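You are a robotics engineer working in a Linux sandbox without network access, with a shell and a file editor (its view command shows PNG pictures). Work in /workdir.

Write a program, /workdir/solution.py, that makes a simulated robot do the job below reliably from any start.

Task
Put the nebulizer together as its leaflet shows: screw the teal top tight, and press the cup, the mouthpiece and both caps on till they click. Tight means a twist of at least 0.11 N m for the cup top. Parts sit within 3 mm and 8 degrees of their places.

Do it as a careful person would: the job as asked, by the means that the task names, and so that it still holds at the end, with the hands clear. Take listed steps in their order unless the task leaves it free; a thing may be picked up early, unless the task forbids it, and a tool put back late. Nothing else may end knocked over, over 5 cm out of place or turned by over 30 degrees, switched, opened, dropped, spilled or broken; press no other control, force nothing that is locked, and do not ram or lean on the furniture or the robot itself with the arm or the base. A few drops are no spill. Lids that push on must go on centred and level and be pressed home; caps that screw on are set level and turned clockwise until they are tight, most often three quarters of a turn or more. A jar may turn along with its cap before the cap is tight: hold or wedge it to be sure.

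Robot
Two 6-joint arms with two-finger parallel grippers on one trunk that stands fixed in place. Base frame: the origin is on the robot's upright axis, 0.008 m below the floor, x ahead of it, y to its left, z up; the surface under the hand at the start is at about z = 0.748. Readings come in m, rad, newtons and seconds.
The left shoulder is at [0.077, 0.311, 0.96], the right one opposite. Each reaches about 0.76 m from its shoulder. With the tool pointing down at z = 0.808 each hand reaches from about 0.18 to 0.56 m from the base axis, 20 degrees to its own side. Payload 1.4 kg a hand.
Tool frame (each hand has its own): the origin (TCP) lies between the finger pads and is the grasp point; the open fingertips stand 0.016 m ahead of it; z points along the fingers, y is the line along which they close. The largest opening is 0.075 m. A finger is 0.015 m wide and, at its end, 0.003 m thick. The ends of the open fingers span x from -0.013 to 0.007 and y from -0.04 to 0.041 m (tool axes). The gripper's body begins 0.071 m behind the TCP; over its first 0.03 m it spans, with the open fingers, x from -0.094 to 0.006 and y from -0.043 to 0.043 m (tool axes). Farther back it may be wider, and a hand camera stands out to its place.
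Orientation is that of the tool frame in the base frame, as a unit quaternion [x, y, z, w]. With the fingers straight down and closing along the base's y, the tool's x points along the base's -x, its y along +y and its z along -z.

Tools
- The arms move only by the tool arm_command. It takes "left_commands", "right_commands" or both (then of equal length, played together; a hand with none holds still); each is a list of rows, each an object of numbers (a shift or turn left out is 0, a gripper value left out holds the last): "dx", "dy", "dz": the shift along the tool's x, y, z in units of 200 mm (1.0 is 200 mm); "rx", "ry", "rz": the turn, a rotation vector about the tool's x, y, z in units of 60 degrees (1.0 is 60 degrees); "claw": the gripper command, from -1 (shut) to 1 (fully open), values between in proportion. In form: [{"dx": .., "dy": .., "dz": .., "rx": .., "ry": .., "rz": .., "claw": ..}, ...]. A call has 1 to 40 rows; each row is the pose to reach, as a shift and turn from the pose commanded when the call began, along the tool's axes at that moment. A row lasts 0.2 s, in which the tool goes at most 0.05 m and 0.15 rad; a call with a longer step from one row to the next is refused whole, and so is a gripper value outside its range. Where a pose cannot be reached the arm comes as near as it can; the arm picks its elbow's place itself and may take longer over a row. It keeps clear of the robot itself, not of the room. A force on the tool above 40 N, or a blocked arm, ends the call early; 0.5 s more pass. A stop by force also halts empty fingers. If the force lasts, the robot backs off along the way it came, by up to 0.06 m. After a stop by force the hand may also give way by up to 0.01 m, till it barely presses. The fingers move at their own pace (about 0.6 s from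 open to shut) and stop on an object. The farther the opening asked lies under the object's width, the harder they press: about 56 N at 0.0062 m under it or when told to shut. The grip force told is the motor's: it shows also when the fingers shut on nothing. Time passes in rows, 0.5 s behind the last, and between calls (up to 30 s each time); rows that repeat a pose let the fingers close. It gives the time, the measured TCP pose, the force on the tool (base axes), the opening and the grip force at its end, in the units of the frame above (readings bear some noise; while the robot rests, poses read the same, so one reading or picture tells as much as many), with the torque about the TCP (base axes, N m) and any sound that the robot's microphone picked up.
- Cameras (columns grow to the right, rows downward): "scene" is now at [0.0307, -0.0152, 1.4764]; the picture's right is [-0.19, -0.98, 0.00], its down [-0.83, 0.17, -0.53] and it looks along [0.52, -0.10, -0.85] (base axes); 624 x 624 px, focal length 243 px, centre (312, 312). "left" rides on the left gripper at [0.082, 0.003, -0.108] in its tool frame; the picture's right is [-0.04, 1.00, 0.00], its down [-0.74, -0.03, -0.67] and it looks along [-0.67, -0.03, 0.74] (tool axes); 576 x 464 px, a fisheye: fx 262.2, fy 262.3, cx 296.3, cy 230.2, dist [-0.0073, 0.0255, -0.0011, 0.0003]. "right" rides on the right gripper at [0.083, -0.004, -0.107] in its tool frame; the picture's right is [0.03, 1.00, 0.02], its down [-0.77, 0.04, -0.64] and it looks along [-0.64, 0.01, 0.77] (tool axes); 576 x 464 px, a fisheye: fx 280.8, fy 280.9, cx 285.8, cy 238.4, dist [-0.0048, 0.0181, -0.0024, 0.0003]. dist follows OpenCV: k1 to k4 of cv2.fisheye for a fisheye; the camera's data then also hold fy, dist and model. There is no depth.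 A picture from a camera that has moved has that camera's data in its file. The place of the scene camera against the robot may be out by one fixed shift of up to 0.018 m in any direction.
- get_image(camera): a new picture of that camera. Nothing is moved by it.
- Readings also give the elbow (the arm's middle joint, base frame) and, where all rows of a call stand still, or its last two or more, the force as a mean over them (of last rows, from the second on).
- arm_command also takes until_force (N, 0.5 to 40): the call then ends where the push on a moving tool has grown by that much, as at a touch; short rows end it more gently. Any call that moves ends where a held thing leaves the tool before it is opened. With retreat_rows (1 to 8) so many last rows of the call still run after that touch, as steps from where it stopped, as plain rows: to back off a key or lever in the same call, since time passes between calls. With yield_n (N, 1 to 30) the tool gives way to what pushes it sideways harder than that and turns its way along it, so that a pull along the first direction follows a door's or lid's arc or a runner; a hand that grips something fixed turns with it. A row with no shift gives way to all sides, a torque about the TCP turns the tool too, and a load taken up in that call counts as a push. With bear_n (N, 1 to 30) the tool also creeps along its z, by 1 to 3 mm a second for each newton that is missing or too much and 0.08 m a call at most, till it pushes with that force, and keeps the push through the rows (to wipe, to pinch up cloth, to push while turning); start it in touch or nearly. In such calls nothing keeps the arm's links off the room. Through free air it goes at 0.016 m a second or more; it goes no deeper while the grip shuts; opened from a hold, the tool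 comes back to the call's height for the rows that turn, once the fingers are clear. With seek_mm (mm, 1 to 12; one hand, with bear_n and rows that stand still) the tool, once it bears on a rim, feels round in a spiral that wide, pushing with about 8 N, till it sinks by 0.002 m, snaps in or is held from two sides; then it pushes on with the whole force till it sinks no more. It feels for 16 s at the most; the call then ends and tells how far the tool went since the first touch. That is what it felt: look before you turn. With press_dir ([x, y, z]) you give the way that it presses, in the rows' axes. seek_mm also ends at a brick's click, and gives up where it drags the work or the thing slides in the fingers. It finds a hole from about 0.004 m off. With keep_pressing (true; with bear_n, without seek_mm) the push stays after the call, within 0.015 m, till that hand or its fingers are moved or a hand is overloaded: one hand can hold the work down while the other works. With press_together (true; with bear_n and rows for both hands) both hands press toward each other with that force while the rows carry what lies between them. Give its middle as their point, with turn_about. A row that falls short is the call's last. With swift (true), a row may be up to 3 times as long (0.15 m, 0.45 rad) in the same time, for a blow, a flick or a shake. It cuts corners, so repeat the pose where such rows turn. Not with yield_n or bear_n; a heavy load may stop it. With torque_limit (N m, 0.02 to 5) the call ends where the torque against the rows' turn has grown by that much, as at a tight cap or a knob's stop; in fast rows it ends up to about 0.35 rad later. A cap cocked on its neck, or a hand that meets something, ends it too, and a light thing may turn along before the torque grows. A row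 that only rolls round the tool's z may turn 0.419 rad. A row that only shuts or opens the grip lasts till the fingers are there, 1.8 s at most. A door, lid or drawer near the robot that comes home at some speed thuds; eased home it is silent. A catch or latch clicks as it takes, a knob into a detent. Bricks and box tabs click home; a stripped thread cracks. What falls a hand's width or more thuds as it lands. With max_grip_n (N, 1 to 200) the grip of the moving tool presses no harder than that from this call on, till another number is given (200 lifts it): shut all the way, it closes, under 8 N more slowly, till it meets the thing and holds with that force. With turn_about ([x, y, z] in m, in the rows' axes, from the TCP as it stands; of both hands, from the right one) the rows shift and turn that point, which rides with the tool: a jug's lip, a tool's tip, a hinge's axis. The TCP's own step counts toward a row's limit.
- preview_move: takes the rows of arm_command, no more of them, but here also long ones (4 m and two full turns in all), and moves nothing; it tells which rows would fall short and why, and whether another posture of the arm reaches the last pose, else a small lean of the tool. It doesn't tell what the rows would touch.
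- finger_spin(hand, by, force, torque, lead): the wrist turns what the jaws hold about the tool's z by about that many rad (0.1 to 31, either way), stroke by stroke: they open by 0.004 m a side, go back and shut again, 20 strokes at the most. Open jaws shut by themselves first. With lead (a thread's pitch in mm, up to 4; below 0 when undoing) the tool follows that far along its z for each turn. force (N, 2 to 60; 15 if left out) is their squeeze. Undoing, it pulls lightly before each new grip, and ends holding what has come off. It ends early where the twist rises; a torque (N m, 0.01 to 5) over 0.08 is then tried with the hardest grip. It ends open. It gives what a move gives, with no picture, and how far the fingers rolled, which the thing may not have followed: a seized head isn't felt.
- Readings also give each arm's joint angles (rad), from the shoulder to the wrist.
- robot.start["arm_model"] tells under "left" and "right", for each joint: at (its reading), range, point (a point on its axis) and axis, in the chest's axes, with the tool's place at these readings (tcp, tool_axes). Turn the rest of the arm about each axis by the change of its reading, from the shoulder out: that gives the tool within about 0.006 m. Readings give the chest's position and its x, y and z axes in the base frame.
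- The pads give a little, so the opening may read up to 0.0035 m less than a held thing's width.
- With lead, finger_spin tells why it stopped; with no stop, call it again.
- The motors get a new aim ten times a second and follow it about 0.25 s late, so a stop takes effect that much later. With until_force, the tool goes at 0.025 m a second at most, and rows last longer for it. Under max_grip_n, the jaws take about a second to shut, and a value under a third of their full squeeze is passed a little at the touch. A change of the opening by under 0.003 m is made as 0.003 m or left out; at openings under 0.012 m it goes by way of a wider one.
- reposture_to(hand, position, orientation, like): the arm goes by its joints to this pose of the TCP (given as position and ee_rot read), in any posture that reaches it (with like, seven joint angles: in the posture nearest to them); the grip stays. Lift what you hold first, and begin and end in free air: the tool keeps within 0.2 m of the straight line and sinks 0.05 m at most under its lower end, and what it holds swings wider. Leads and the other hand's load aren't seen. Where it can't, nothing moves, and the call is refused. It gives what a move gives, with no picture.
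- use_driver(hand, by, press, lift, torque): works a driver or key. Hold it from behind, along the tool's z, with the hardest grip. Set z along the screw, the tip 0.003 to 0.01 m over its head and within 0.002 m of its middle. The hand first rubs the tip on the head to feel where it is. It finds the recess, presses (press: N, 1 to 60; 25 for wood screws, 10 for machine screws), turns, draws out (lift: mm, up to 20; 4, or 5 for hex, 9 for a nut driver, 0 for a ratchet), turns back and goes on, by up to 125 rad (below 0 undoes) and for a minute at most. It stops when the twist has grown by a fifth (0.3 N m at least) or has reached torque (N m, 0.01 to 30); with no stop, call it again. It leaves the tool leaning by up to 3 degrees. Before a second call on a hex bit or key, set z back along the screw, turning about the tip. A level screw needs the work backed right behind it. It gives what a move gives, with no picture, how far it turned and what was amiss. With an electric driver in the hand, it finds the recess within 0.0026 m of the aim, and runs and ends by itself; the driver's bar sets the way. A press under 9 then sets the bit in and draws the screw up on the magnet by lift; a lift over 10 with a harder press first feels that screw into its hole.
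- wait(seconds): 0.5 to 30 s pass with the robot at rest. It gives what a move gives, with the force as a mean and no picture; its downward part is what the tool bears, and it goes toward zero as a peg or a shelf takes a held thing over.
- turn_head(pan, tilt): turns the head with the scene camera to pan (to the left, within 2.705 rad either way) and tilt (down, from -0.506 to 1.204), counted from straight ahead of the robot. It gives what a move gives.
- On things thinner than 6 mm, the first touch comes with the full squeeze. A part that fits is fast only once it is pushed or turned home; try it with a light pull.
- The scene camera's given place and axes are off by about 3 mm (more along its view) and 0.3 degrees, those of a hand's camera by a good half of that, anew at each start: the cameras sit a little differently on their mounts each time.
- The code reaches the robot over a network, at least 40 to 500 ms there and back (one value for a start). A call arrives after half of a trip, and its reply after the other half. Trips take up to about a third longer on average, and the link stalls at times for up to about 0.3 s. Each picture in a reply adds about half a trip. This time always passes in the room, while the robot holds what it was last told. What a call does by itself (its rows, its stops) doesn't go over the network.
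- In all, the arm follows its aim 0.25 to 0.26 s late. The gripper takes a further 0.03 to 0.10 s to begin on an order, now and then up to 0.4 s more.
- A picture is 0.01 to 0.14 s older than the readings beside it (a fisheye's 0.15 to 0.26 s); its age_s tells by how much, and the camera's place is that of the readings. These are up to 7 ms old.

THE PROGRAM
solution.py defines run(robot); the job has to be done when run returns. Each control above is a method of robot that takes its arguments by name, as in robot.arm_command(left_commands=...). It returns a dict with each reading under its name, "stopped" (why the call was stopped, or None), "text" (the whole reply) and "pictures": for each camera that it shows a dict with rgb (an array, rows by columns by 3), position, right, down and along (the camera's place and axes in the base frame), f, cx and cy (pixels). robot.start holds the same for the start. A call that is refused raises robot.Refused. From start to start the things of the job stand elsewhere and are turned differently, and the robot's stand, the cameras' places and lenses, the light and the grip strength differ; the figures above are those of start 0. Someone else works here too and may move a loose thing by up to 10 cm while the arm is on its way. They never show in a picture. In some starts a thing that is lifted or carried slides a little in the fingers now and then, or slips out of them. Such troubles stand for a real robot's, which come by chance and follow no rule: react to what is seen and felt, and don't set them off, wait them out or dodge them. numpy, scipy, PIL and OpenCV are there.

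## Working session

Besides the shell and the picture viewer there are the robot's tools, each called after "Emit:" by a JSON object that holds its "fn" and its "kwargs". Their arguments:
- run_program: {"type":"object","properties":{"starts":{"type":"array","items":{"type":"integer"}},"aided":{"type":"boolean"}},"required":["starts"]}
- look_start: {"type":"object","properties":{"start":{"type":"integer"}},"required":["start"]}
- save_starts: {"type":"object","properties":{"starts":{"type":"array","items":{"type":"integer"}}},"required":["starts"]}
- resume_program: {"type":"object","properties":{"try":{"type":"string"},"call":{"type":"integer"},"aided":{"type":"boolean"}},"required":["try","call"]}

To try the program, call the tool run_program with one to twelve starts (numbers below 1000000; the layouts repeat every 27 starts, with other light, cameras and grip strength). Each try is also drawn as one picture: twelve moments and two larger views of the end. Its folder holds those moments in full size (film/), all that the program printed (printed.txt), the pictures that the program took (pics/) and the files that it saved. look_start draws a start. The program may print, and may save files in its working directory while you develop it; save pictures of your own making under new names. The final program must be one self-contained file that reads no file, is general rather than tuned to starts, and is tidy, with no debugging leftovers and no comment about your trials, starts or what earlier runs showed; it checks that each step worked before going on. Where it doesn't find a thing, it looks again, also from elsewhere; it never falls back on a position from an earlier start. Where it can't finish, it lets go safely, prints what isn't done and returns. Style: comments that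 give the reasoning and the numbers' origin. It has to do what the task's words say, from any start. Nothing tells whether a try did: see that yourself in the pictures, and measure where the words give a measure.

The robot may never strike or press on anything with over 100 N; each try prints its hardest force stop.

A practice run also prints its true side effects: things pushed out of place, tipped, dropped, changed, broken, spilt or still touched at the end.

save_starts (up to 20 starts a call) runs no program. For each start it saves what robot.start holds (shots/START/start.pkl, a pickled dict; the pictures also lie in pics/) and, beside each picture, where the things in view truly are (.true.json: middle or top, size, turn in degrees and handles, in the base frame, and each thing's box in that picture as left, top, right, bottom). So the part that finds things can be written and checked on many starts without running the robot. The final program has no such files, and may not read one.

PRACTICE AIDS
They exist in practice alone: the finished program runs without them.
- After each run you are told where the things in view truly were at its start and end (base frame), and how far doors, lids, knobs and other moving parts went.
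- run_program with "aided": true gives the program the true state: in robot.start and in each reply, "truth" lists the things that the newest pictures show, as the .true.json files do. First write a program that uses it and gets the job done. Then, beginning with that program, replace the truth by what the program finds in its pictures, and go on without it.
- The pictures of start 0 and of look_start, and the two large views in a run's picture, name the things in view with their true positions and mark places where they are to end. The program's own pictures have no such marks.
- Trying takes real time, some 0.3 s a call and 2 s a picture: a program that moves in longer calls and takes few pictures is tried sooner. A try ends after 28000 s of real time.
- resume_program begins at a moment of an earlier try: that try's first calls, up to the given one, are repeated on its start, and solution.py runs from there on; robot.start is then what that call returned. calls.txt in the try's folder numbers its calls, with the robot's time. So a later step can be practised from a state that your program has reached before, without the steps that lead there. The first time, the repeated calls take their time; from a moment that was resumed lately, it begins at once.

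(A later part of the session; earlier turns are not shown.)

Emit:
{"fn": "run_program", "kwargs": {"starts": [0], "aided": true}}

```text
start 0: the program ran to its end; ended at 54 s after 39 calls; force stops 0; side effects: none; picture: runs/003_start0/film.png
truly, at the start (base frame, m): nebulizer compressor middle [0.518, -0.033, 0.786], turned -111.0 degrees; air filter middle [0.499, 0.211, 0.764], turned 72.0 degrees; saline vial middle [0.566, 0.278, 0.775], turned 14.0 degrees; mist baffle middle [0.572, 0.175, 0.773], turned 88.0 degrees; filter cap middle [0.487, 0.273, 0.766], turned 80.0 degrees; medicine cup middle [0.42, -0.24, 0.771], turned -27.0 degrees; cup top middle [0.429, -0.293, 0.771], turned -159.0 degrees; mouthpiece middle [0.502, -0.264, 0.775], turned -178.0 degrees; valve cap middle [0.488, -0.187, 0.759], turned 169.0 degrees; nebulizer cup tray middle [0.465, -0.247, 0.757], turned -88.0 degrees; nebulizer filter tray middle [0.532, 0.221, 0.756], turned -96.0 degrees
truly, at the end (base frame, m): nebulizer compressor middle [0.518, -0.033, 0.786], turned -111.0 degrees; air filter middle [0.567, 0.221, 0.764], turned 68.0 degrees; saline vial middle [0.566, 0.278, 0.775], turned 14.0 degrees; mist baffle middle [0.572, 0.175, 0.773], turned 88.0 degrees; filter cap middle [0.487, 0.273, 0.766], turned 80.0 degrees; medicine cup middle [0.419, -0.238, 0.771], turned -4.0 degrees; cup top middle [0.429, -0.292, 0.771], turned -160.0 degrees; mouthpiece middle [0.501, -0.262, 0.775], turned -178.0 degrees; valve cap middle [0.488, -0.186, 0.759], turned 169.0 degrees; nebulizer cup tray middle [0.465, -0.245, 0.757], turned -88.0 degrees; nebulizer filter tray middle [0.532, 0.221, 0.756], turned -96.0 degrees
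t_ee_rot', 'right_contact_force', 'right_torque', 'right_gripper_width', 'right_gripper_force', 'right_joint angles', 'right_elbow', "right joints allow a turn about the tool's z of", 'chest position', 'chest axes', 'head pan, tilt', 'truth', 'pictures'] []
t: 49.6
left_position: [0.3711, 0.1818, 0.9472]
left_ee_rot: [0.681, 0.686, -0.178, 0.183]
left_contact_force: [1.1, 0.0, -0.1]
left_torque: [0.0, -0.03, 0.0]
left_gripper_width: 0.0752
left_gripper_force: 0.0
left_joint angles: [0.236, 0.145, 0.0, 1.803, 1.052, 1.072, -1.293]
left_elbow: [0.117, 0.2861, 1.2211]
right_position: [0.3235, -0.1577, 0.9285]
right_ee_rot: [-0.002, 1.0, 0.003, 0.0]
right_contact_force: [-1.7, -0.6, -0.5]
right_torque: [0.03, 0.01, -0.02]
right_gripper_width: 0.0752
right_gripper_force: 0.0
right_joint angles: [0.431, 0.269, 0.0, 1.724, 1.145, 1.566, 0.428]
right_elbow: [0.142, -0.2621, 1.215]
right joints allow a turn about the tool's z of: [1.571, -2.618]
chest position: [0.0, 0.0, 0.9601]
chest axes: [[1.0, 0.0, 0.0], [0.0, 1.0, 0.0], [0.0, 0.0, 1.0]]
head pan, tilt: [-0.195, 1.016]
GO right [0.4, -0.1, 0.95] ['stopped', 'text', 't', 'left_position', 'left_ee_rot', 'left_contact_force', 'left_mean force', 'left_torque', 'left_gripper_width', 'left_gripper_force', 'left_joint angles', 'left_elbow', 'right_position', 'right_ee_rot', 'right_contact_force', 'right_mean force', 'right_torque', 'right_gripper_width', 'right_gripper_force', 'right_joint angles', 'right_elbow', "right joints allow a turn about the tool's z of", 'chest position', 'chest axes', 'head pan, tilt', 'truth', 'pictures'] []
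t: 52.1
left_position: [0.3711, 0.1818, 0.9472]
left_ee_rot: [0.681, 0.686, -0.178, 0.183]
left_contact_force: [2.1, -0.4, 0.7]
left_mean force: [1.58, -0.09, 0.28]
left_torque: [0.02, -0.07, 0.0]
left_gripper_width: 0.0752
left_gripper_force: 0.0
left_joint angles: [0.236, 0.145, 0.0, 1.803, 1.052, 1.072, -1.293]
left_elbow: [0.117, 0.2861, 1.2211]
right_position: [0.3232, -0.1578, 0.9294]
right_ee_rot: [-0.002, 1.0, 0.003, 0.0]
right_contact_force: [-0.5, -0.5, -1.4]
right_mean force: [-1.41, -0.78, -0.77]
right_torque: [-0.01, 0.0, 0.01]
right_gripper_width: 0.0
right_gripper_force: 43.2
right_joint angles: [0.431, 0.269, 0.0, 1.719, 1.15, 1.566, 0.428]
right_elbow: [0.142, -0.2621, 1.215]
right joints allow a turn about the tool's z of: [1.571, -2.618]
chest position: [0.0, 0.0, 0.9601]
chest axes: [[1.0, 0.0, 0.0], [0.0, 1.0, 0.0], [0.0, 0.0, 1.0]]
head pan, tilt: [-0.195, 1.016]
```

```bash
cd /workdir/runs/003_start0; ls . pics film; cat calls.txt | cut -c1-200; grep -E "^GO|_position|ee_rot|joint angles|short|stop" printed.txt | cut -c1-110 | head -70; grep -vE "^GO|^left_|^right_|^chest|^head|^t:" printed.txt | cut -c1-200
```

```text
.:
calls.txt
film
film.png
pics
printed.txt
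solution.py

film:
00_0s.png
01_6s.png
02_13s.png
03_18s.png
04_21s.png
05_26s.png
06_26s.png
07_34s.png
08_39s.png
09_47s.png
10_52s.png
11_54s.png

pics:
000_left.json
000_left.png
000_right.json
000_right.png
000_scene.json
000_scene.png
004_right.json
004_right.png
006_right.json
006_right.png
008_right.json
008_right.png
011_right.json
011_right.png
013_right.json
013_right.png
016_right.json
016_right.png
018_right.json
018_right.png
019_scene.json
019_scene.png
021_right.json
021_right.png
023_right.json
023_right.png
026_right.json
026_right.png
028_right.json
028_right.png
032_left.json
032_left.png
034_left.json
034_left.png
037_left.json
037_left.png
039_left.json
039_left.png
043_left.json
043_left.png
046_left.json
046_left.png
047_right.json
047_right.png
1 2.7 s arm_command
2 5.8 s arm_command
3 6.2 s get_image
4 7.5 s arm_command
5 7.9 s get_image
6 10.2 s arm_command
7 10.6 s get_image
8 12.6 s arm_command
9 13.0 s get_image
10 15.3 s arm_command
11 15.7 s get_image
12 17.8 s arm_command
13 18.2 s get_image
14 20.1 s arm_command
15 20.5 s get_image
16 21.1 s get_image
17 23.8 s arm_command
18 24.1 s get_image
19 26.0 s arm_command
20 26.4 s get_image
21 28.3 s arm_command
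22 28.7 s get_image
23 30.4 s arm_command
24 30.8 s get_image
25 33.9 s arm_command
26 36.2 s arm_command
27 36.7 s get_image
28 38.6 s arm_command
29 38.9 s get_image
30 40.7 s arm_command
31 41.1 s get_image
32 42.4 s arm_command
33 42.8 s get_image
34 46.9 s arm_command
35 49.6 s arm_command
36 50.0 s get_image
37 52.1 s arm_command
38 52.5 s get_image
39 53.1 s get_image
GO right [0.45, -0.3, 1.0] ['stopped', 'text', 't', 'left_position', 'left_ee_rot', 'left_contact_force', 'lef
left_position: [0.2634, 0.4649, 0.9881]
left_ee_rot: [-0.002, 1.0, 0.006, 0.001]
left_joint angles: [-0.583, 0.087, 0.0, 1.702, 1.344, 1.58, -0.579]
right_position: [0.4464, -0.2999, 1.0009]
right_ee_rot: [-0.003, 0.985, 0.003, 0.172]
right_joint angles: [-0.002, 0.291, 0.0, 1.403, 1.101, 1.564, -0.009]
GO right [0.52, np.float64(-0.033), 0.95] ['stopped', 'text', 't', 'left_position', 'left_ee_rot', 'left_conta
left_position: [0.2634, 0.4648, 0.9881]
left_ee_rot: [-0.002, 1.0, 0.006, 0.001]
left_joint angles: [-0.583, 0.087, 0.0, 1.702, 1.344, 1.58, -0.579]
right_position: [0.5194, -0.0328, 0.9544]
right_ee_rot: [0.0, 0.976, 0.005, 0.218]
right_joint angles: [0.555, 0.974, 0.0, 0.497, 1.285, 1.787, 0.51]
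GO right [0.6, np.float64(0.026999999999999996), 0.97] ['stopped', 'text', 't', 'left_position', 'left_ee_rot'
left_position: [0.2634, 0.4648, 0.9881]
left_ee_rot: [-0.002, 1.0, 0.006, 0.001]
left_joint angles: [-0.583, 0.087, 0.0, 1.702, 1.344, 1.58, -0.579]
right_position: [0.5243, -0.0297, 0.9556]
right_ee_rot: [-0.001, 0.975, 0.008, 0.221]
right_joint angles: [0.555, 1.073, 0.0, 0.3, 1.377, 1.787, 0.51]
right hand out of reach, approached as far as the arm can: row 1 (row 1: the arm can't take that pose from thi
GO right [0.6, np.float64(-0.093), 0.97] ['stopped', 'text', 't', 'left_position', 'left_ee_rot', 'left_contac
left_position: [0.2634, 0.4648, 0.9881]
left_ee_rot: [-0.002, 1.0, 0.006, 0.001]
left_joint angles: [-0.583, 0.087, 0.0, 1.702, 1.344, 1.58, -0.579]
right_position: [0.5236, -0.1493, 0.9443]
right_ee_rot: [0.002, 0.977, -0.003, 0.212]
right_joint angles: [0.337, 0.648, 0.0, 1.119, 0.972, 1.714, 0.312]
GO right [0.6, np.float64(-0.093), 0.89] ['stopped', 'text', 't', 'left_position', 'left_ee_rot', 'left_contac
left_position: [0.2634, 0.4648, 0.9881]
left_ee_rot: [-0.002, 1.0, 0.006, 0.001]
left_joint angles: [-0.583, 0.087, 0.0, 1.702, 1.344, 1.58, -0.579]
right_position: [0.5262, -0.1482, 0.8803]
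right_ee_rot: [0.003, 0.974, 0.003, 0.227]
right_joint angles: [0.337, 0.651, 0.0, 1.377, 0.675, 1.714, 0.311]
GO right [0.6, np.float64(0.026999999999999996), 0.89] ['stopped', 'text', 't', 'left_position', 'left_ee_rot'
left_position: [0.2634, 0.4648, 0.9881]
left_ee_rot: [-0.002, 1.0, 0.006, 0.001]
left_joint angles: [-0.583, 0.087, 0.0, 1.702, 1.344, 1.58, -0.579]
right_position: [0.5245, -0.0297, 0.8744]
right_ee_rot: [-0.001, 0.975, 0.007, 0.222]
right_joint angles: [0.555, 0.906, 0.0, 0.948, 0.894, 1.789, 0.508]
GO right [np.float64(0.518), np.float64(-0.033), 0.88] ['stopped', 'text', 't', 'left_position', 'left_ee_rot'
left_position: [0.2634, 0.4648, 0.9881]
left_ee_rot: [-0.002, 1.0, 0.006, 0.001]
left_joint angles: [-0.583, 0.087, 0.0, 1.702, 1.344, 1.58, -0.579]
right_position: [0.4432, -0.0894, 0.8549]
right_ee_rot: [0.002, 1.0, -0.002, 0.0]
right_joint angles: [0.459, 0.897, 0.0, 1.033, 1.215, 1.574, 0.463]
GO right [np.float64(0.558), np.float64(-0.07300000000000001), 0.86] ['stopped', 'text', 't', 'left_position',
left_position: [0.2634, 0.4648, 0.9881]
left_ee_rot: [-0.002, 1.0, 0.006, 0.001]
left_joint angles: [-0.583, 0.087, 0.0, 1.702, 1.344, 1.58, -0.579]
right_position: [0.4816, -0.1299, 0.8431]
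right_ee_rot: [0.003, 1.0, 0.0, 0.006]
right_joint angles: [0.351, 0.995, 0.0, 0.894, 1.243, 1.574, 0.356]
GO right [np.float64(0.502), np.float64(-0.264), 0.83] ['stopped', 'text', 't', 'left_position', 'left_ee_rot'
left_position: [0.2634, 0.4648, 0.9881]
left_ee_rot: [-0.002, 1.0, 0.006, 0.001]
left_joint angles: [-0.583, 0.087, 0.0, 1.702, 1.344, 1.58, -0.579]
right_position: [0.4248, -0.3217, 0.8068]
right_ee_rot: [0.004, 1.0, -0.002, -0.006]
right_joint angles: [-0.052, 0.695, 0.0, 1.597, 0.864, 1.576, -0.045]
GO right [np.float64(0.488), np.float64(-0.187), 0.83] ['stopped', 'text', 't', 'left_position', 'left_ee_rot'
left_position: [0.2634, 0.4648, 0.9881]
left_ee_rot: [-0.002, 1.0, 0.006, 0.001]
left_joint angles: [-0.583, 0.087, 0.0, 1.702, 1.344, 1.58, -0.579]
right_position: [0.4121, -0.2447, 0.8077]
right_ee_rot: [-0.002, 1.0, -0.002, -0.003]
{'nebulizer compressor': {'name': 'nebulizer compressor', 'centre': [0.518, -0.033, 0.786], 'size': [0.179, 0.122, 0.076], 'yaw': -111.0, 'tilt': 0, 'foot_top_z': [0.748, 0.824]}, 'air filter': {'name
right joints allow a turn about the tool's z of: [2.094, -2.094]
right joints allow a turn about the tool's z of: [1.571, -0.349]
right hand out of reach, approached as far as the arm can: row 1 (row 1: the arm can't take that pose from this posture; short by 0.02 m and 0.0 rad)
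right joints allow a turn about the tool's z of: [1.571, 0.0]
right joints allow a turn about the tool's z of: [1.745, -2.443]
right joints allow a turn about the tool's z of: [1.745, -2.443]
right joints allow a turn about the tool's z of: [1.571, -2.618]
right joints allow a turn about the tool's z of: [1.571, -2.618]
right joints allow a turn about the tool's z of: [1.745, -2.443]
right joints allow a turn about the tool's z of: [2.094, -2.094]
right joints allow a turn about the tool's z of: [1.92, -2.269]
right joints allow a turn about the tool's z of: [2.094, -2.094]
right joints allow a turn about the tool's z of: [2.269, -1.92]
left joints allow a turn about the tool's z of: [2.094, -2.094]
left joints allow a turn about the tool's z of: [2.269, -1.92]
left joints allow a turn about the tool's z of: [2.094, -1.92]
left hand out of reach, approached as far as the arm can: row 3 (row 3: joint 4 at its end (1 is at the shoulder); short by 0.026 m and 0.0 rad)
left joints allow a turn about the tool's z of: [2.094, -2.094]
left hand out of reach, approached as far as the arm can: row 1 (row 1: joint 4 at its end (1 is at the shoulder); short by 0.006 m and 0.0 rad)
left joints allow a turn about the tool's z of: [2.094, -1.92]
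left joints allow a turn about the tool's z of: [0.698, -3.491]
right joints allow a turn about the tool's z of: [1.571, -2.618]
right joints allow a turn about the tool's z of: [1.571, -2.618]
```

View /workdir/runs/003_start0/film.png

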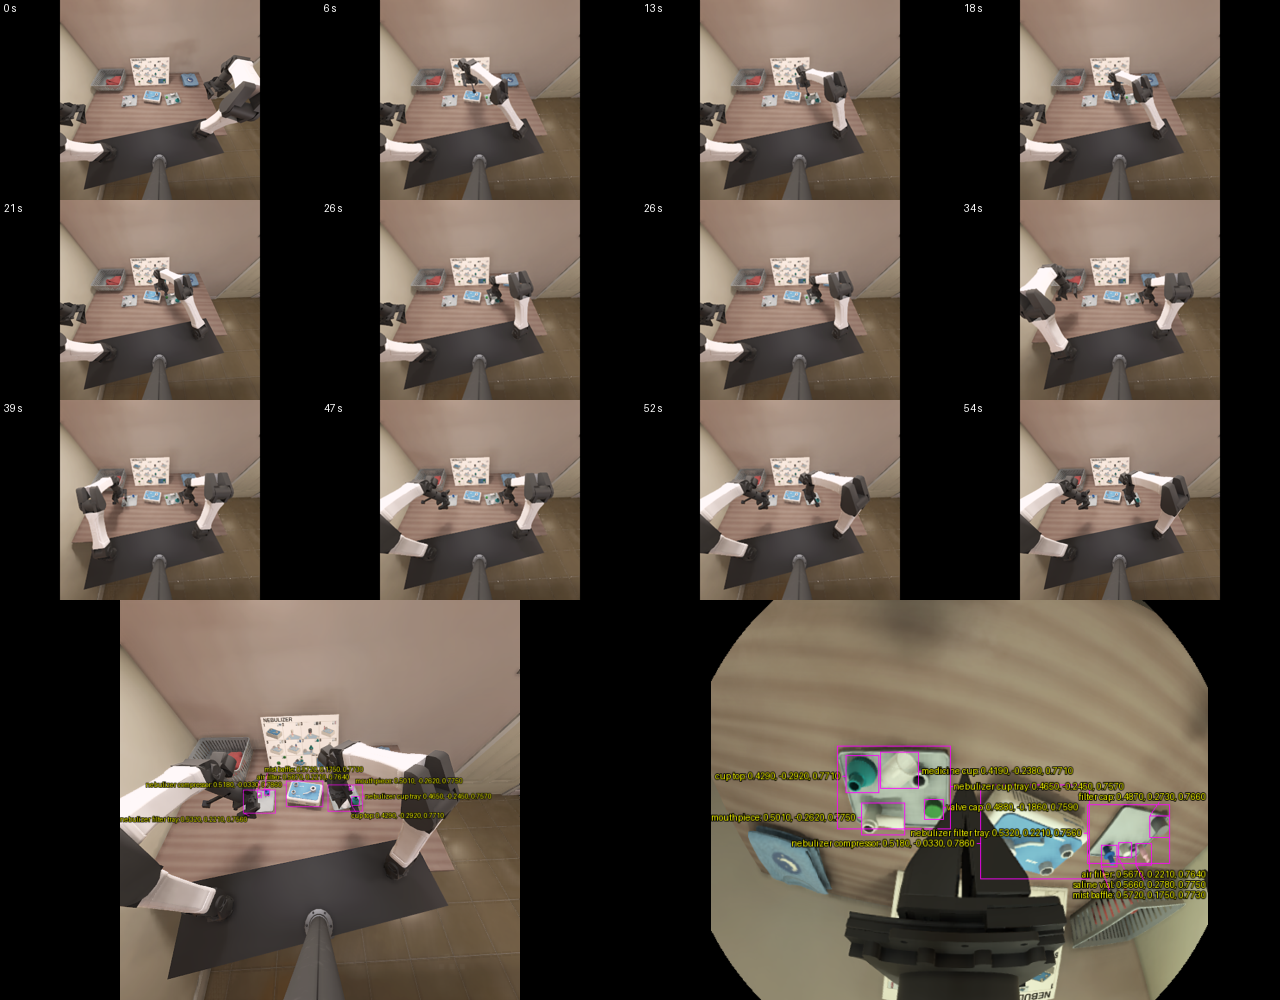

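```bash
cd /workdir; mkdir -p dev; cat > dev/mont.py <<'EOF'
import sys
from PIL import Image, ImageDraw
# usage: mont.py out cols scale crop(l,t,r,b|-) files...   (hand pictures are turned upright)
out,cols,sc,crop=sys.argv[1],int(sys.argv[2]),float(sys.argv[3]),sys.argv[4]
ims=[]
for f in sys.argv[5:]:
    a=Image.open(f).convert('RGB')
    if crop!='-': a=a.crop(tuple(map(int,crop.split(','))))
    if 'left' in f or 'right' in f: a=a.rotate(180)
    a=a.resize((int(a.width*sc),int(a.height*sc)),Image.LANCZOS)
    ImageDraw.Draw(a).text((2,2),f.split('/')[-1],fill=(255,255,0)); ims.append(a)
w=max(a.width for a in ims);h=max(a.height for a in ims)
im=Image.new('RGB',(w*cols,h*((len(ims)+cols-1)//cols)))
for i,a in enumerate(ims): im.paste(a,(i%cols*w,i//cols*h))
im.save(out)
EOF
cd runs/003_start0/pics; python3 /workdir/dev/mont.py /tmp/a.png 3 1 - 004_right.png 011_right.png 016_right.png 021_right.png 023_right.png 026_right.png 032_left.png 037_left.png 043_left.png
```

```text
(no output)
```

View /tmp/a.png

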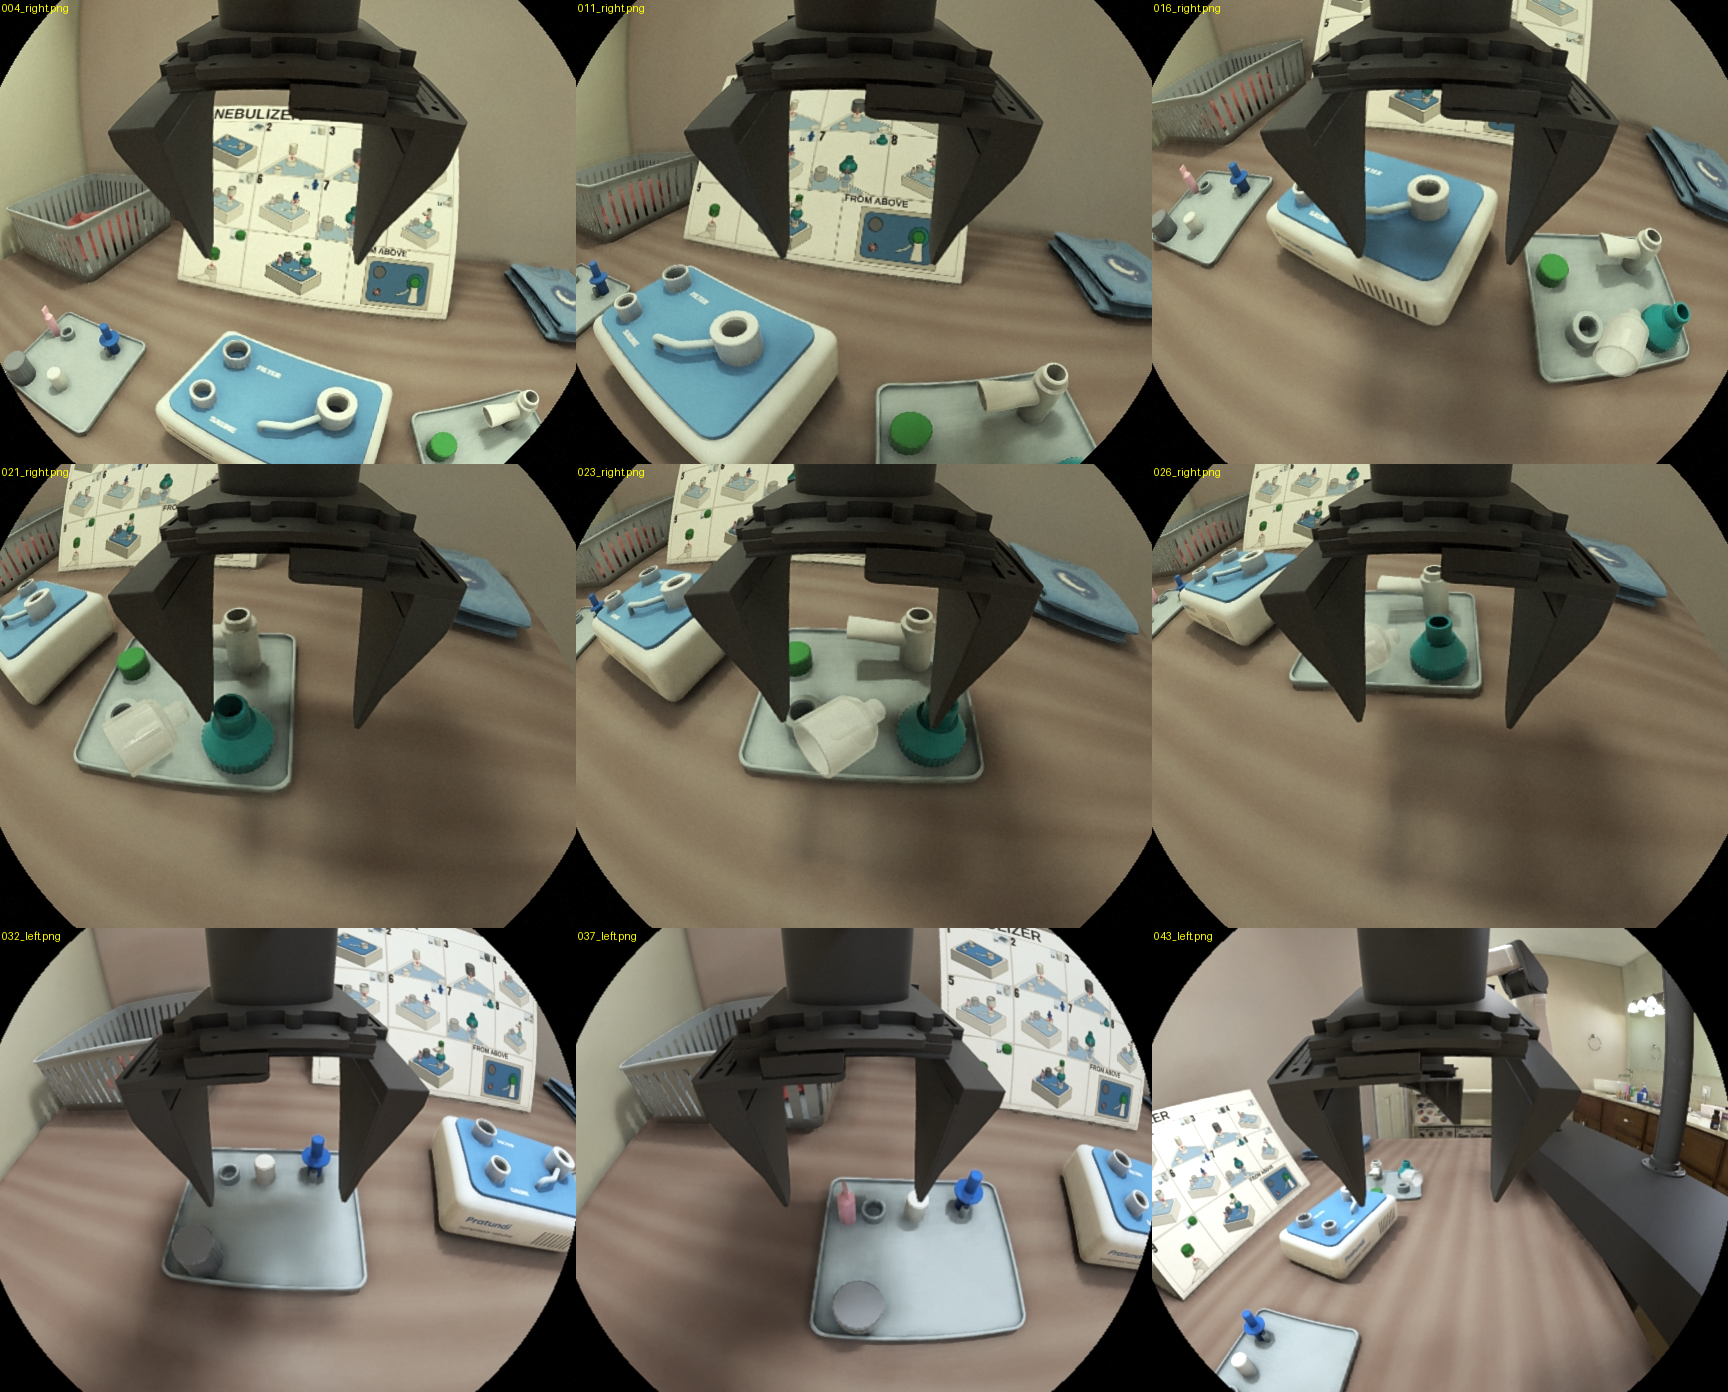

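```bash
cd /workdir/runs/003_start0/pics; python3 /workdir/dev/mont.py /tmp/a.png 2 3 100,130,400,390 004_right.png 008_right.png 011_right.png 013_right.png
cd /workdir; python3 - <<'EOF'
import pickle,numpy as np
from scipy.spatial.transform import Rotation as Rot
np.set_printoptions(precision=4,suppress=True,linewidth=200)
for s in (0,1,5):
  d=pickle.load(open(f'shots/{s}/start.pkl','rb'))
  for h in('left','right'):
    m=d['arm_model'][h]
    P=np.array(m['point']);A=np.array(m['axis']);tcp=np.array(m['tcp']);R=np.array(m['tool_axes']).T
    for j in range(7):
        if j==2: continue
        a=A[j]/np.linalg.norm(A[j]); Q=Rot.from_rotvec(-m['at'][j]*a).as_matrix()
        P[j+1:]=(P[j+1:]-P[j])@Q.T+P[j];A[j+1:]=A[j+1:]@Q.T;tcp=Q@(tcp-P[j])+P[j];R=Q@R
    print(s,h);print(np.hstack([P,A]));print(tcp,R.ravel())
EOF
```

```text
0 left
[[ 0.06    0.3    -0.0409  0.      0.     -1.    ]
 [ 0.08    0.3    -0.      0.      1.      0.    ]
 [ 0.08    0.3    -0.      0.      0.      0.    ]
 [ 0.08    0.3     0.264   0.      1.     -0.    ]
 [ 0.02    0.3     0.509   0.      1.      0.    ]
 [-0.0195  0.3     0.583  -1.0001  0.     -0.0002]
 [ 0.0199  0.2647  0.583   0.0001  1.      0.    ]]
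[0.064  0.1337 0.583 ] [ 1.     -0.0002 -0.0001 -0.     -0.     -1.      0.0002  1.     -0.    ]
0 right
[[ 0.06   -0.3    -0.0409  0.      0.      1.    ]
 [ 0.08   -0.2999  0.      0.0001  1.      0.    ]
 [ 0.08   -0.2999  0.      0.      0.      0.    ]
 [ 0.08   -0.3     0.264   0.0001  1.      0.    ]
 [ 0.02   -0.3     0.509   0.0001  1.      0.    ]
 [-0.0195 -0.3     0.583   1.     -0.0001 -0.    ]
 [ 0.02   -0.2647  0.583   0.0001  1.     -0.0001]]
[ 0.064  -0.1336  0.5829] [ 1.     -0.0001  0.0001 -0.0001 -0.0001  1.     -0.0001 -1.     -0.0001]
1 left
[[ 0.06    0.3    -0.0409  0.      0.     -1.    ]
 [ 0.08    0.3    -0.     -0.      1.      0.    ]
 [ 0.08    0.3    -0.      0.      0.      0.    ]
 [ 0.08    0.3     0.264  -0.      1.     -0.    ]
 [ 0.0199  0.3     0.509  -0.      1.      0.    ]
 [-0.0196  0.3     0.583  -1.     -0.      0.    ]
 [ 0.0199  0.2647  0.583   0.0001  1.      0.    ]]
[0.0639 0.1337 0.583 ] [ 1.     -0.     -0.0001  0.      0.     -1.      0.0001  1.     -0.    ]
1 right
[[ 0.06   -0.3    -0.0409  0.      0.      1.    ]
 [ 0.08   -0.3     0.     -0.      1.      0.    ]
 [ 0.08   -0.3     0.      0.      0.      0.    ]
 [ 0.08   -0.2999  0.264  -0.      1.     -0.    ]
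 [ 0.02   -0.2999  0.509  -0.      1.     -0.    ]
 [-0.0195 -0.3     0.583   1.      0.     -0.0002]
 [ 0.0201 -0.2647  0.583  -0.      1.      0.0001]]
[ 0.0641 -0.1336  0.583 ] [ 1.     -0.0002 -0.      0.      0.0001  1.     -0.0001 -1.      0.0001]
5 left
[[ 0.06    0.3    -0.0409  0.      0.     -1.    ]
 [ 0.08    0.2999  0.     -0.0001  1.      0.    ]
 [ 0.08    0.2999  0.      0.      0.      0.    ]
 [ 0.08    0.3     0.264  -0.0001  1.     -0.    ]
 [ 0.02    0.3     0.509  -0.0001  1.      0.    ]
 [-0.0195  0.3     0.583  -1.     -0.0001  0.0001]
 [ 0.02    0.2646  0.583  -0.0001  1.      0.    ]]
[0.064  0.1336 0.5831] [ 1.     -0.      0.0001  0.0001  0.     -1.      0.      1.     -0.    ]
5 right
[[ 0.06   -0.3    -0.0409  0.      0.      1.    ]
 [ 0.08   -0.3    -0.     -0.0001  1.      0.    ]
 [ 0.08   -0.3    -0.      0.      0.      0.    ]
 [ 0.0799 -0.3     0.264  -0.0001  1.      0.    ]
 [ 0.0199 -0.3     0.509  -0.0001  1.     -0.    ]
 [-0.0197 -0.3     0.583   1.      0.0001  0.0002]
 [ 0.0199 -0.2647  0.5831 -0.0001  1.     -0.0001]]
[ 0.0638 -0.1336  0.5831] [ 1.      0.0002 -0.0001  0.     -0.0001  1.      0.0002 -1.     -0.0001]
```

View /tmp/a.png

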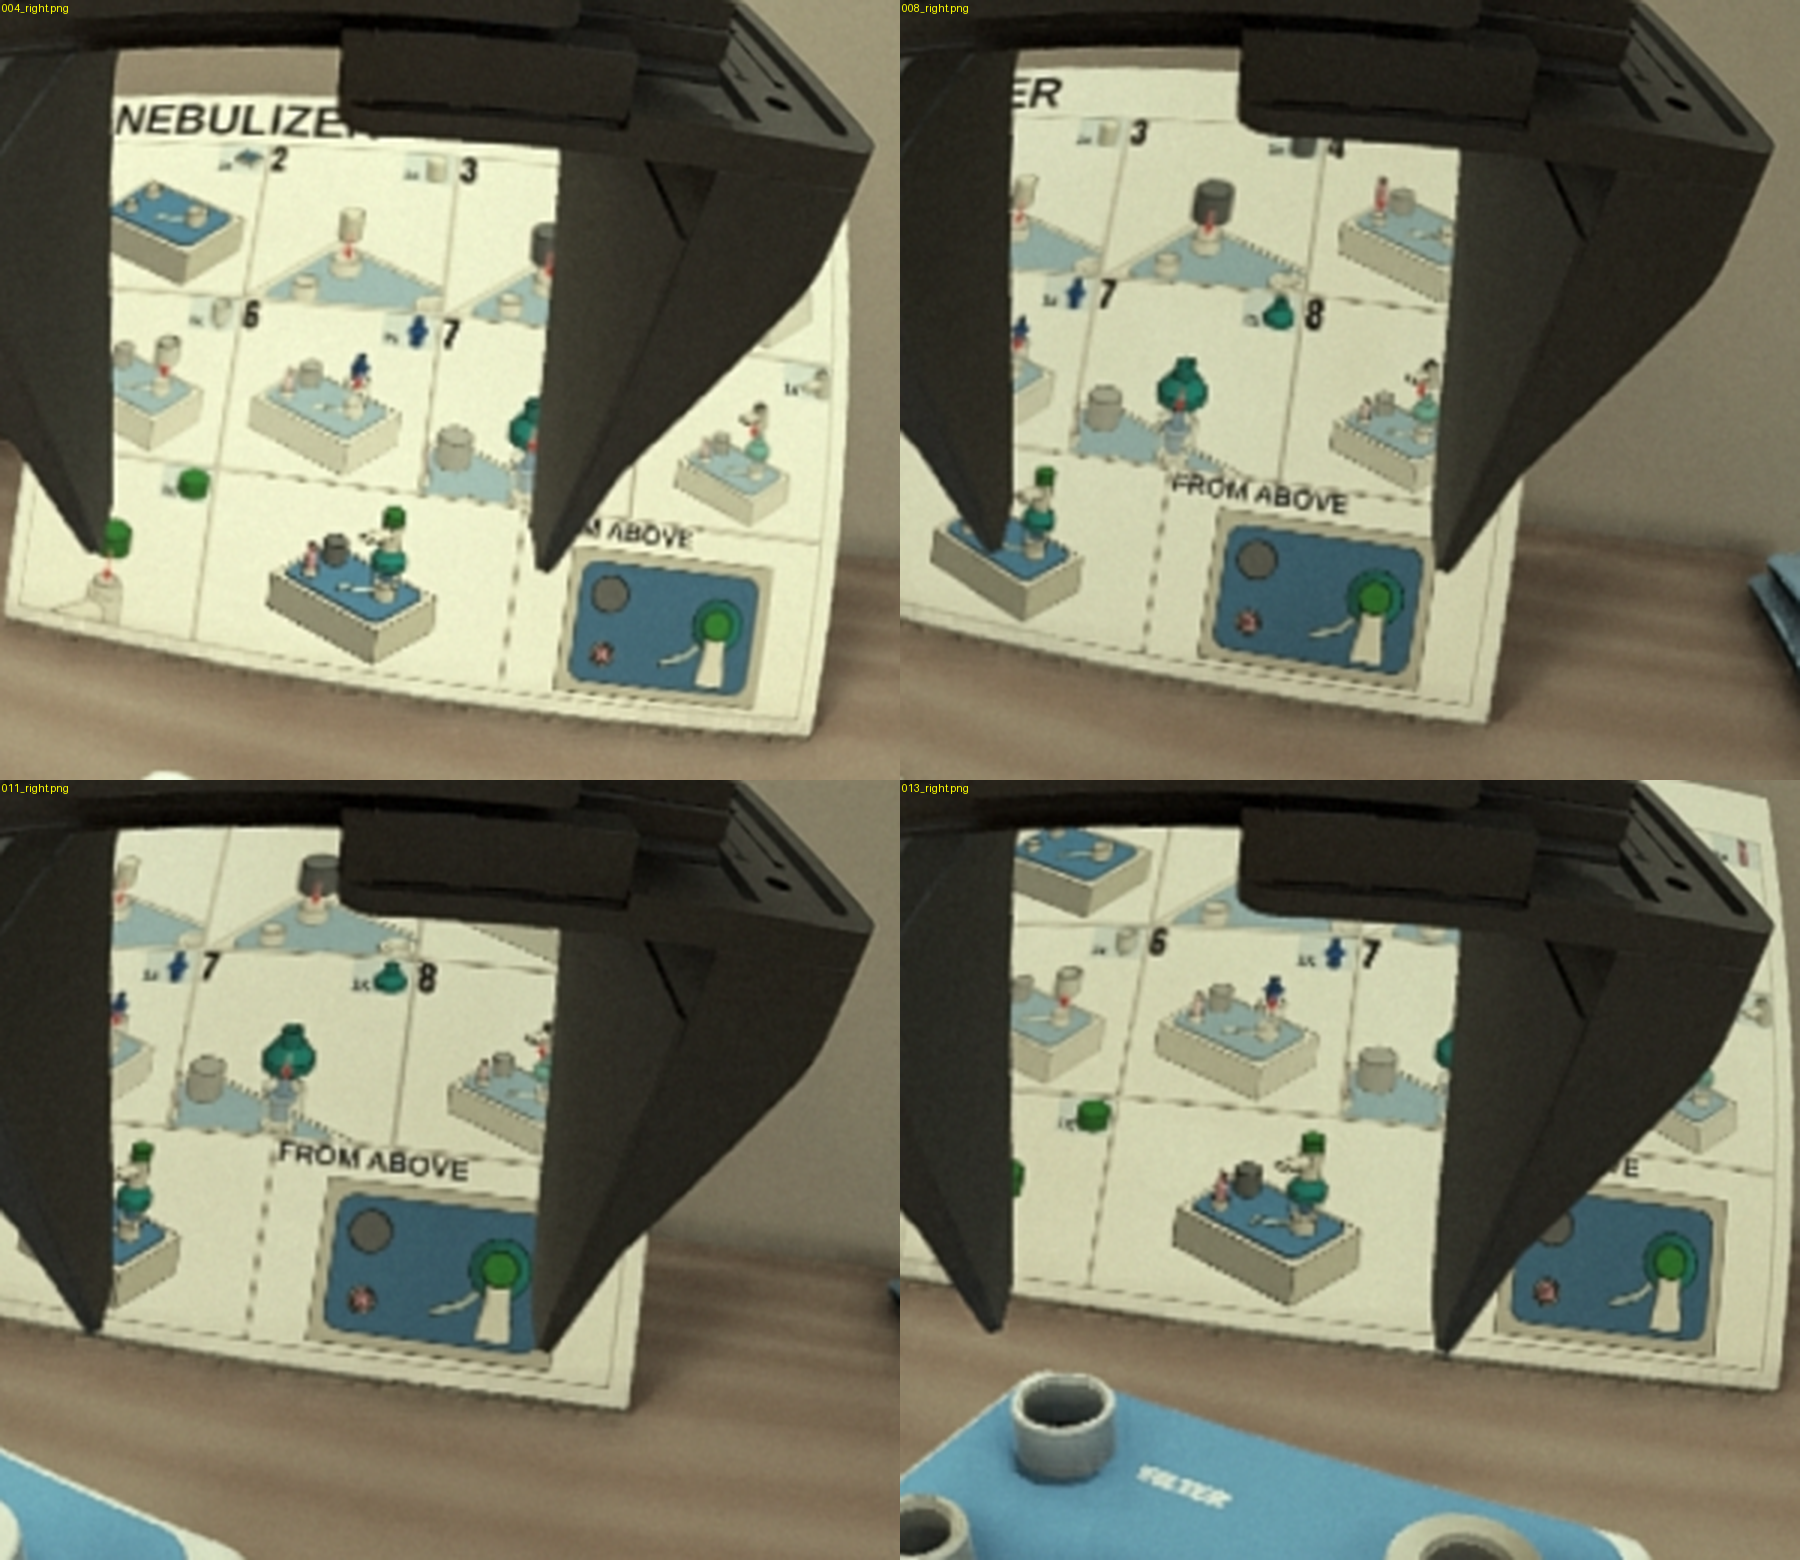

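Emit:
{"fn": "save_starts", "kwargs": {"starts": [27,28,29,30,31,32,33,34,35,36,37,38,39,40,41,42,43,44,45,46]}}

```text
shots/27: start.pkl, pics/000_scene.true.json, pics/000_right.true.json, pics/000_left.true.json
shots/28: start.pkl, pics/000_scene.true.json, pics/000_right.true.json, pics/000_left.true.json
shots/29: start.pkl, pics/000_scene.true.json, pics/000_right.true.json, pics/000_left.true.json
shots/30: start.pkl, pics/000_scene.true.json, pics/000_right.true.json, pics/000_left.true.json
shots/31: start.pkl, pics/000_scene.true.json, pics/000_right.true.json, pics/000_left.true.json
shots/32: start.pkl, pics/000_scene.true.json, pics/000_right.true.json, pics/000_left.true.json
shots/33: start.pkl, pics/000_scene.true.json, pics/000_right.true.json, pics/000_left.true.json
shots/34: start.pkl, pics/000_scene.true.json, pics/000_right.true.json, pics/000_left.true.json
shots/35: start.pkl, pics/000_scene.true.json, pics/000_right.true.json, pics/000_left.true.json
shots/36: start.pkl, pics/000_scene.true.json, pics/000_right.true.json, pics/000_left.true.json
shots/37: start.pkl, pics/000_scene.true.json, pics/000_right.true.json, pics/000_left.true.json
shots/38: start.pkl, pics/000_scene.true.json, pics/000_right.true.json, pics/000_left.true.json
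shots/39: start.pkl, pics/000_scene.true.json, pics/000_right.true.json, pics/000_left.true.json
shots/40: start.pkl, pics/000_scene.true.json, pics/000_right.true.json, pics/000_left.true.json
shots/41: start.pkl, pics/000_scene.true.json, pics/000_right.true.json, pics/000_left.true.json
shots/42: start.pkl, pics/000_scene.true.json, pics/000_right.true.json, pics/000_left.true.json
shots/43: start.pkl, pics/000_scene.true.json, pics/000_right.true.json, pics/000_left.true.json
shots/44: start.pkl, pics/000_scene.true.json, pics/000_right.true.json, pics/000_left.true.json
shots/45: start.pkl, pics/000_scene.true.json, pics/000_right.true.json, pics/000_left.true.json
shots/46: start.pkl, pics/000_scene.true.json, pics/000_right.true.json, pics/000_left.true.json
```

```bash
cd /workdir; df -h . | tail -1; which gcc g++ cc; python3 -V; python3 -c "import matplotlib" ; python3 - <<'EOF'
import json,numpy as np
np.set_printoptions(precision=3,suppress=True,linewidth=200)
for s in list(range(47)):
    T={t['name']:t for t in json.load(open(f'shots/{s}/pics/000_scene.true.json'))['things']}
    c=T['nebulizer compressor']; L=c['size'][0]
    print(s,c['centre'],c['yaw'],L,c['foot_top_z'][0],'cup',T['medicine cup']['centre'][:2],T['medicine cup']['tilt'],'mp',T['mouthpiece']['tilt'],T['mouthpiece']['yaw'],'others',[t['tilt'] for n,t in T.items() if n not in('mouthpiece','medicine cup') and t['tilt']], round(T['mouthpiece']['size'][1]/L,3),round(T['saline vial']['size'][2]/L,3))
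EOF
```

```text
/dev/vda        252G  1.6G   80G   2% /
Python 3.13.15
0 [0.518, -0.033, 0.786] -111.0 0.179 0.748 cup [0.42, -0.24] 83 mp 2 -178.0 others [] 0.369 0.263
1 [0.548, -0.08, 0.784] -112.0 0.181 0.745 cup [0.434, -0.25] 90 mp 2 152.0 others [] 0.37 0.265
2 [0.535, 0.073, 0.778] -86.0 0.19 0.737 cup [0.526, -0.089] 0 mp 2 179.0 others [] 0.368 0.263
3 [0.596, -0.12, 0.776] -113.0 0.197 0.734 cup [0.488, -0.294] 0 mp 2 178.0 others [] 0.371 0.264
4 [0.557, 0.043, 0.785] -88.0 0.183 0.746 cup [0.531, -0.24] 90 mp 2 -158.0 others [] 0.366 0.262
5 [0.551, -0.011, 0.771] -89.0 0.183 0.732 cup [0.52, -0.179] 0 mp 90 -177.0 others [] 0.366 0.262
6 [0.528, 0.075, 0.776] -87.0 0.182 0.737 cup [0.506, -0.092] 0 mp 2 175.0 others [] 0.368 0.264
7 [0.503, -0.004, 0.789] -82.0 0.186 0.75 cup [0.456, -0.196] 4 mp 90 -92.0 others [] 0.371 0.263
8 [0.56, -0.17, 0.785] -94.0 0.192 0.744 cup [0.45, -0.334] 0 mp 2 164.0 others [] 0.37 0.266
9 [0.537, 0.055, 0.774] -76.0 0.188 0.734 cup [0.49, -0.21] 90 mp 2 -174.0 others [] 0.367 0.266
10 [0.53, -0.043, 0.777] -97.0 0.184 0.737 cup [0.476, -0.229] 0 mp 2 169.0 others [] 0.37 0.266
11 [0.56, -0.032, 0.786] -84.0 0.2 0.744 cup [0.472, -0.22] 0 mp 2 -177.0 others [] 0.37 0.265
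12 [0.534, -0.083, 0.776] -99.0 0.205 0.732 cup [0.477, -0.319] 91 mp 90 -78.0 others [] 0.366 0.263
13 [0.509, 0.035, 0.787] -91.0 0.194 0.746 cup [0.462, -0.161] 0 mp 2 171.0 others [] 0.371 0.263
14 [0.518, -0.001, 0.79] -87.0 0.195 0.748 cup [0.447, -0.223] 0 mp 2 -160.0 others [] 0.369 0.262
15 [0.548, 0.054, 0.785] -68.0 0.195 0.744 cup [0.503, -0.143] 0 mp 2 -176.0 others [] 0.369 0.262
16 [0.519, 0.067, 0.79] -85.0 0.206 0.746 cup [0.459, -0.104] 0 mp 2 180.0 others [] 0.369 0.262
17 [0.508, -0.014, 0.786] -99.0 0.204 0.743 cup [0.422, -0.149] 4 mp 2 169.0 others [] 0.368 0.265
18 [0.525, -0.048, 0.783] -81.0 0.176 0.745 cup [0.471, -0.216] 0 mp 2 -176.0 others [] 0.369 0.261
19 [0.533, 0.002, 0.772] -110.0 0.194 0.731 cup [0.452, -0.189] 0 mp 2 163.0 others [] 0.371 0.263
20 [0.54, 0.02, 0.769] -107.0 0.177 0.731 cup [0.451, -0.122] 0 mp 2 166.0 others [] 0.367 0.266
21 [0.545, -0.029, 0.785] -107.0 0.179 0.746 cup [0.451, -0.211] 90 mp 2 161.0 others [] 0.369 0.263
22 [0.596, -0.041, 0.779] -74.0 0.191 0.738 cup [0.542, -0.213] 0 mp 2 177.0 others [] 0.366 0.262
23 [0.554, -0.083, 0.787] -75.0 0.201 0.744 cup [0.488, -0.27] 0 mp 2 -172.0 others [] 0.368 0.264
24 [0.555, 0.002, 0.779] -91.0 0.19 0.739 cup [0.527, -0.205] 90 mp 2 -176.0 others [] 0.368 0.263
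25 [0.521, -0.087, 0.789] -93.0 0.189 0.749 cup [0.43, -0.24] 0 mp 3 156.0 others [] 0.37 0.265
26 [0.512, -0.145, 0.786] -96.0 0.194 0.744 cup [0.424, -0.342] 90 mp 2 178.0 others [] 0.371 0.263
27 [0.518, -0.033, 0.786] -111.0 0.179 0.748 cup [0.42, -0.24] 83 mp 2 -178.0 others [] 0.369 0.263
28 [0.548, -0.08, 0.784] -112.0 0.181 0.745 cup [0.434, -0.25] 90 mp 2 152.0 others [] 0.37 0.265
29 [0.535, 0.073, 0.778] -86.0 0.19 0.737 cup [0.526, -0.089] 0 mp 2 179.0 others [] 0.368 0.263
30 [0.596, -0.12, 0.776] -113.0 0.197 0.734 cup [0.488, -0.294] 0 mp 2 178.0 others [] 0.371 0.264
31 [0.557, 0.043, 0.785] -88.0 0.183 0.746 cup [0.531, -0.24] 90 mp 2 -158.0 others [] 0.366 0.262
32 [0.551, -0.011, 0.771] -89.0 0.183 0.732 cup [0.52, -0.179] 0 mp 90 -177.0 others [] 0.366 0.262
33 [0.528, 0.075, 0.776] -87.0 0.182 0.737 cup [0.506, -0.092] 0 mp 2 175.0 others [] 0.368 0.264
34 [0.503, -0.004, 0.789] -82.0 0.186 0.75 cup [0.456, -0.196] 4 mp 90 -92.0 others [] 0.371 0.263
35 [0.56, -0.17, 0.785] -94.0 0.192 0.744 cup [0.45, -0.334] 0 mp 2 164.0 others [] 0.37 0.266
36 [0.537, 0.055, 0.774] -76.0 0.188 0.734 cup [0.49, -0.21] 90 mp 2 -174.0 others [] 0.367 0.266
37 [0.53, -0.043, 0.777] -97.0 0.184 0.737 cup [0.476, -0.229] 0 mp 2 169.0 others [] 0.37 0.266
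38 [0.56, -0.032, 0.786] -84.0 0.2 0.744 cup [0.472, -0.22] 0 mp 2 -177.0 others [] 0.37 0.265
39 [0.534, -0.083, 0.776] -99.0 0.205 0.732 cup [0.477, -0.319] 91 mp 90 -78.0 others [] 0.366 0.263
40 [0.509, 0.035, 0.787] -91.0 0.194 0.746 cup [0.462, -0.161] 0 mp 2 171.0 others [] 0.371 0.263
41 [0.518, -0.001, 0.79] -87.0 0.195 0.748 cup [0.447, -0.224] 0 mp 2 -160.0 others [] 0.369 0.262
42 [0.548, 0.054, 0.785] -68.0 0.195 0.744 cup [0.503, -0.143] 0 mp 2 -176.0 others [] 0.369 0.262
43 [0.519, 0.067, 0.79] -85.0 0.206 0.746 cup [0.459, -0.104] 0 mp 2 180.0 others [] 0.369 0.262
44 [0.508, -0.014, 0.786] -99.0 0.204 0.743 cup [0.422, -0.149] 4 mp 2 169.0 others [] 0.368 0.265
45 [0.525, -0.048, 0.783] -81.0 0.176 0.745 cup [0.471, -0.216] 0 mp 2 -176.0 others [] 0.369 0.261
46 [0.533, 0.002, 0.772] -110.0 0.194 0.731 cup [0.452, -0.189] 0 mp 2 163.0 others [] 0.371 0.263which: no gcc in (/usr/local/sbin:/usr/local/bin:/usr/sbin:/usr/bin:/sbin:/bin)
which: no g++ in (/usr/local/sbin:/usr/local/bin:/usr/sbin:/usr/bin:/sbin:/bin)
which: no cc in (/usr/local/sbin:/usr/local/bin:/usr/sbin:/usr/bin:/sbin:/bin)
Traceback (most recent call last):
  File "<string>", line 1, in <module>
    import matplotlib
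ModuleNotFoundError: No module named 'matplotlib'
```

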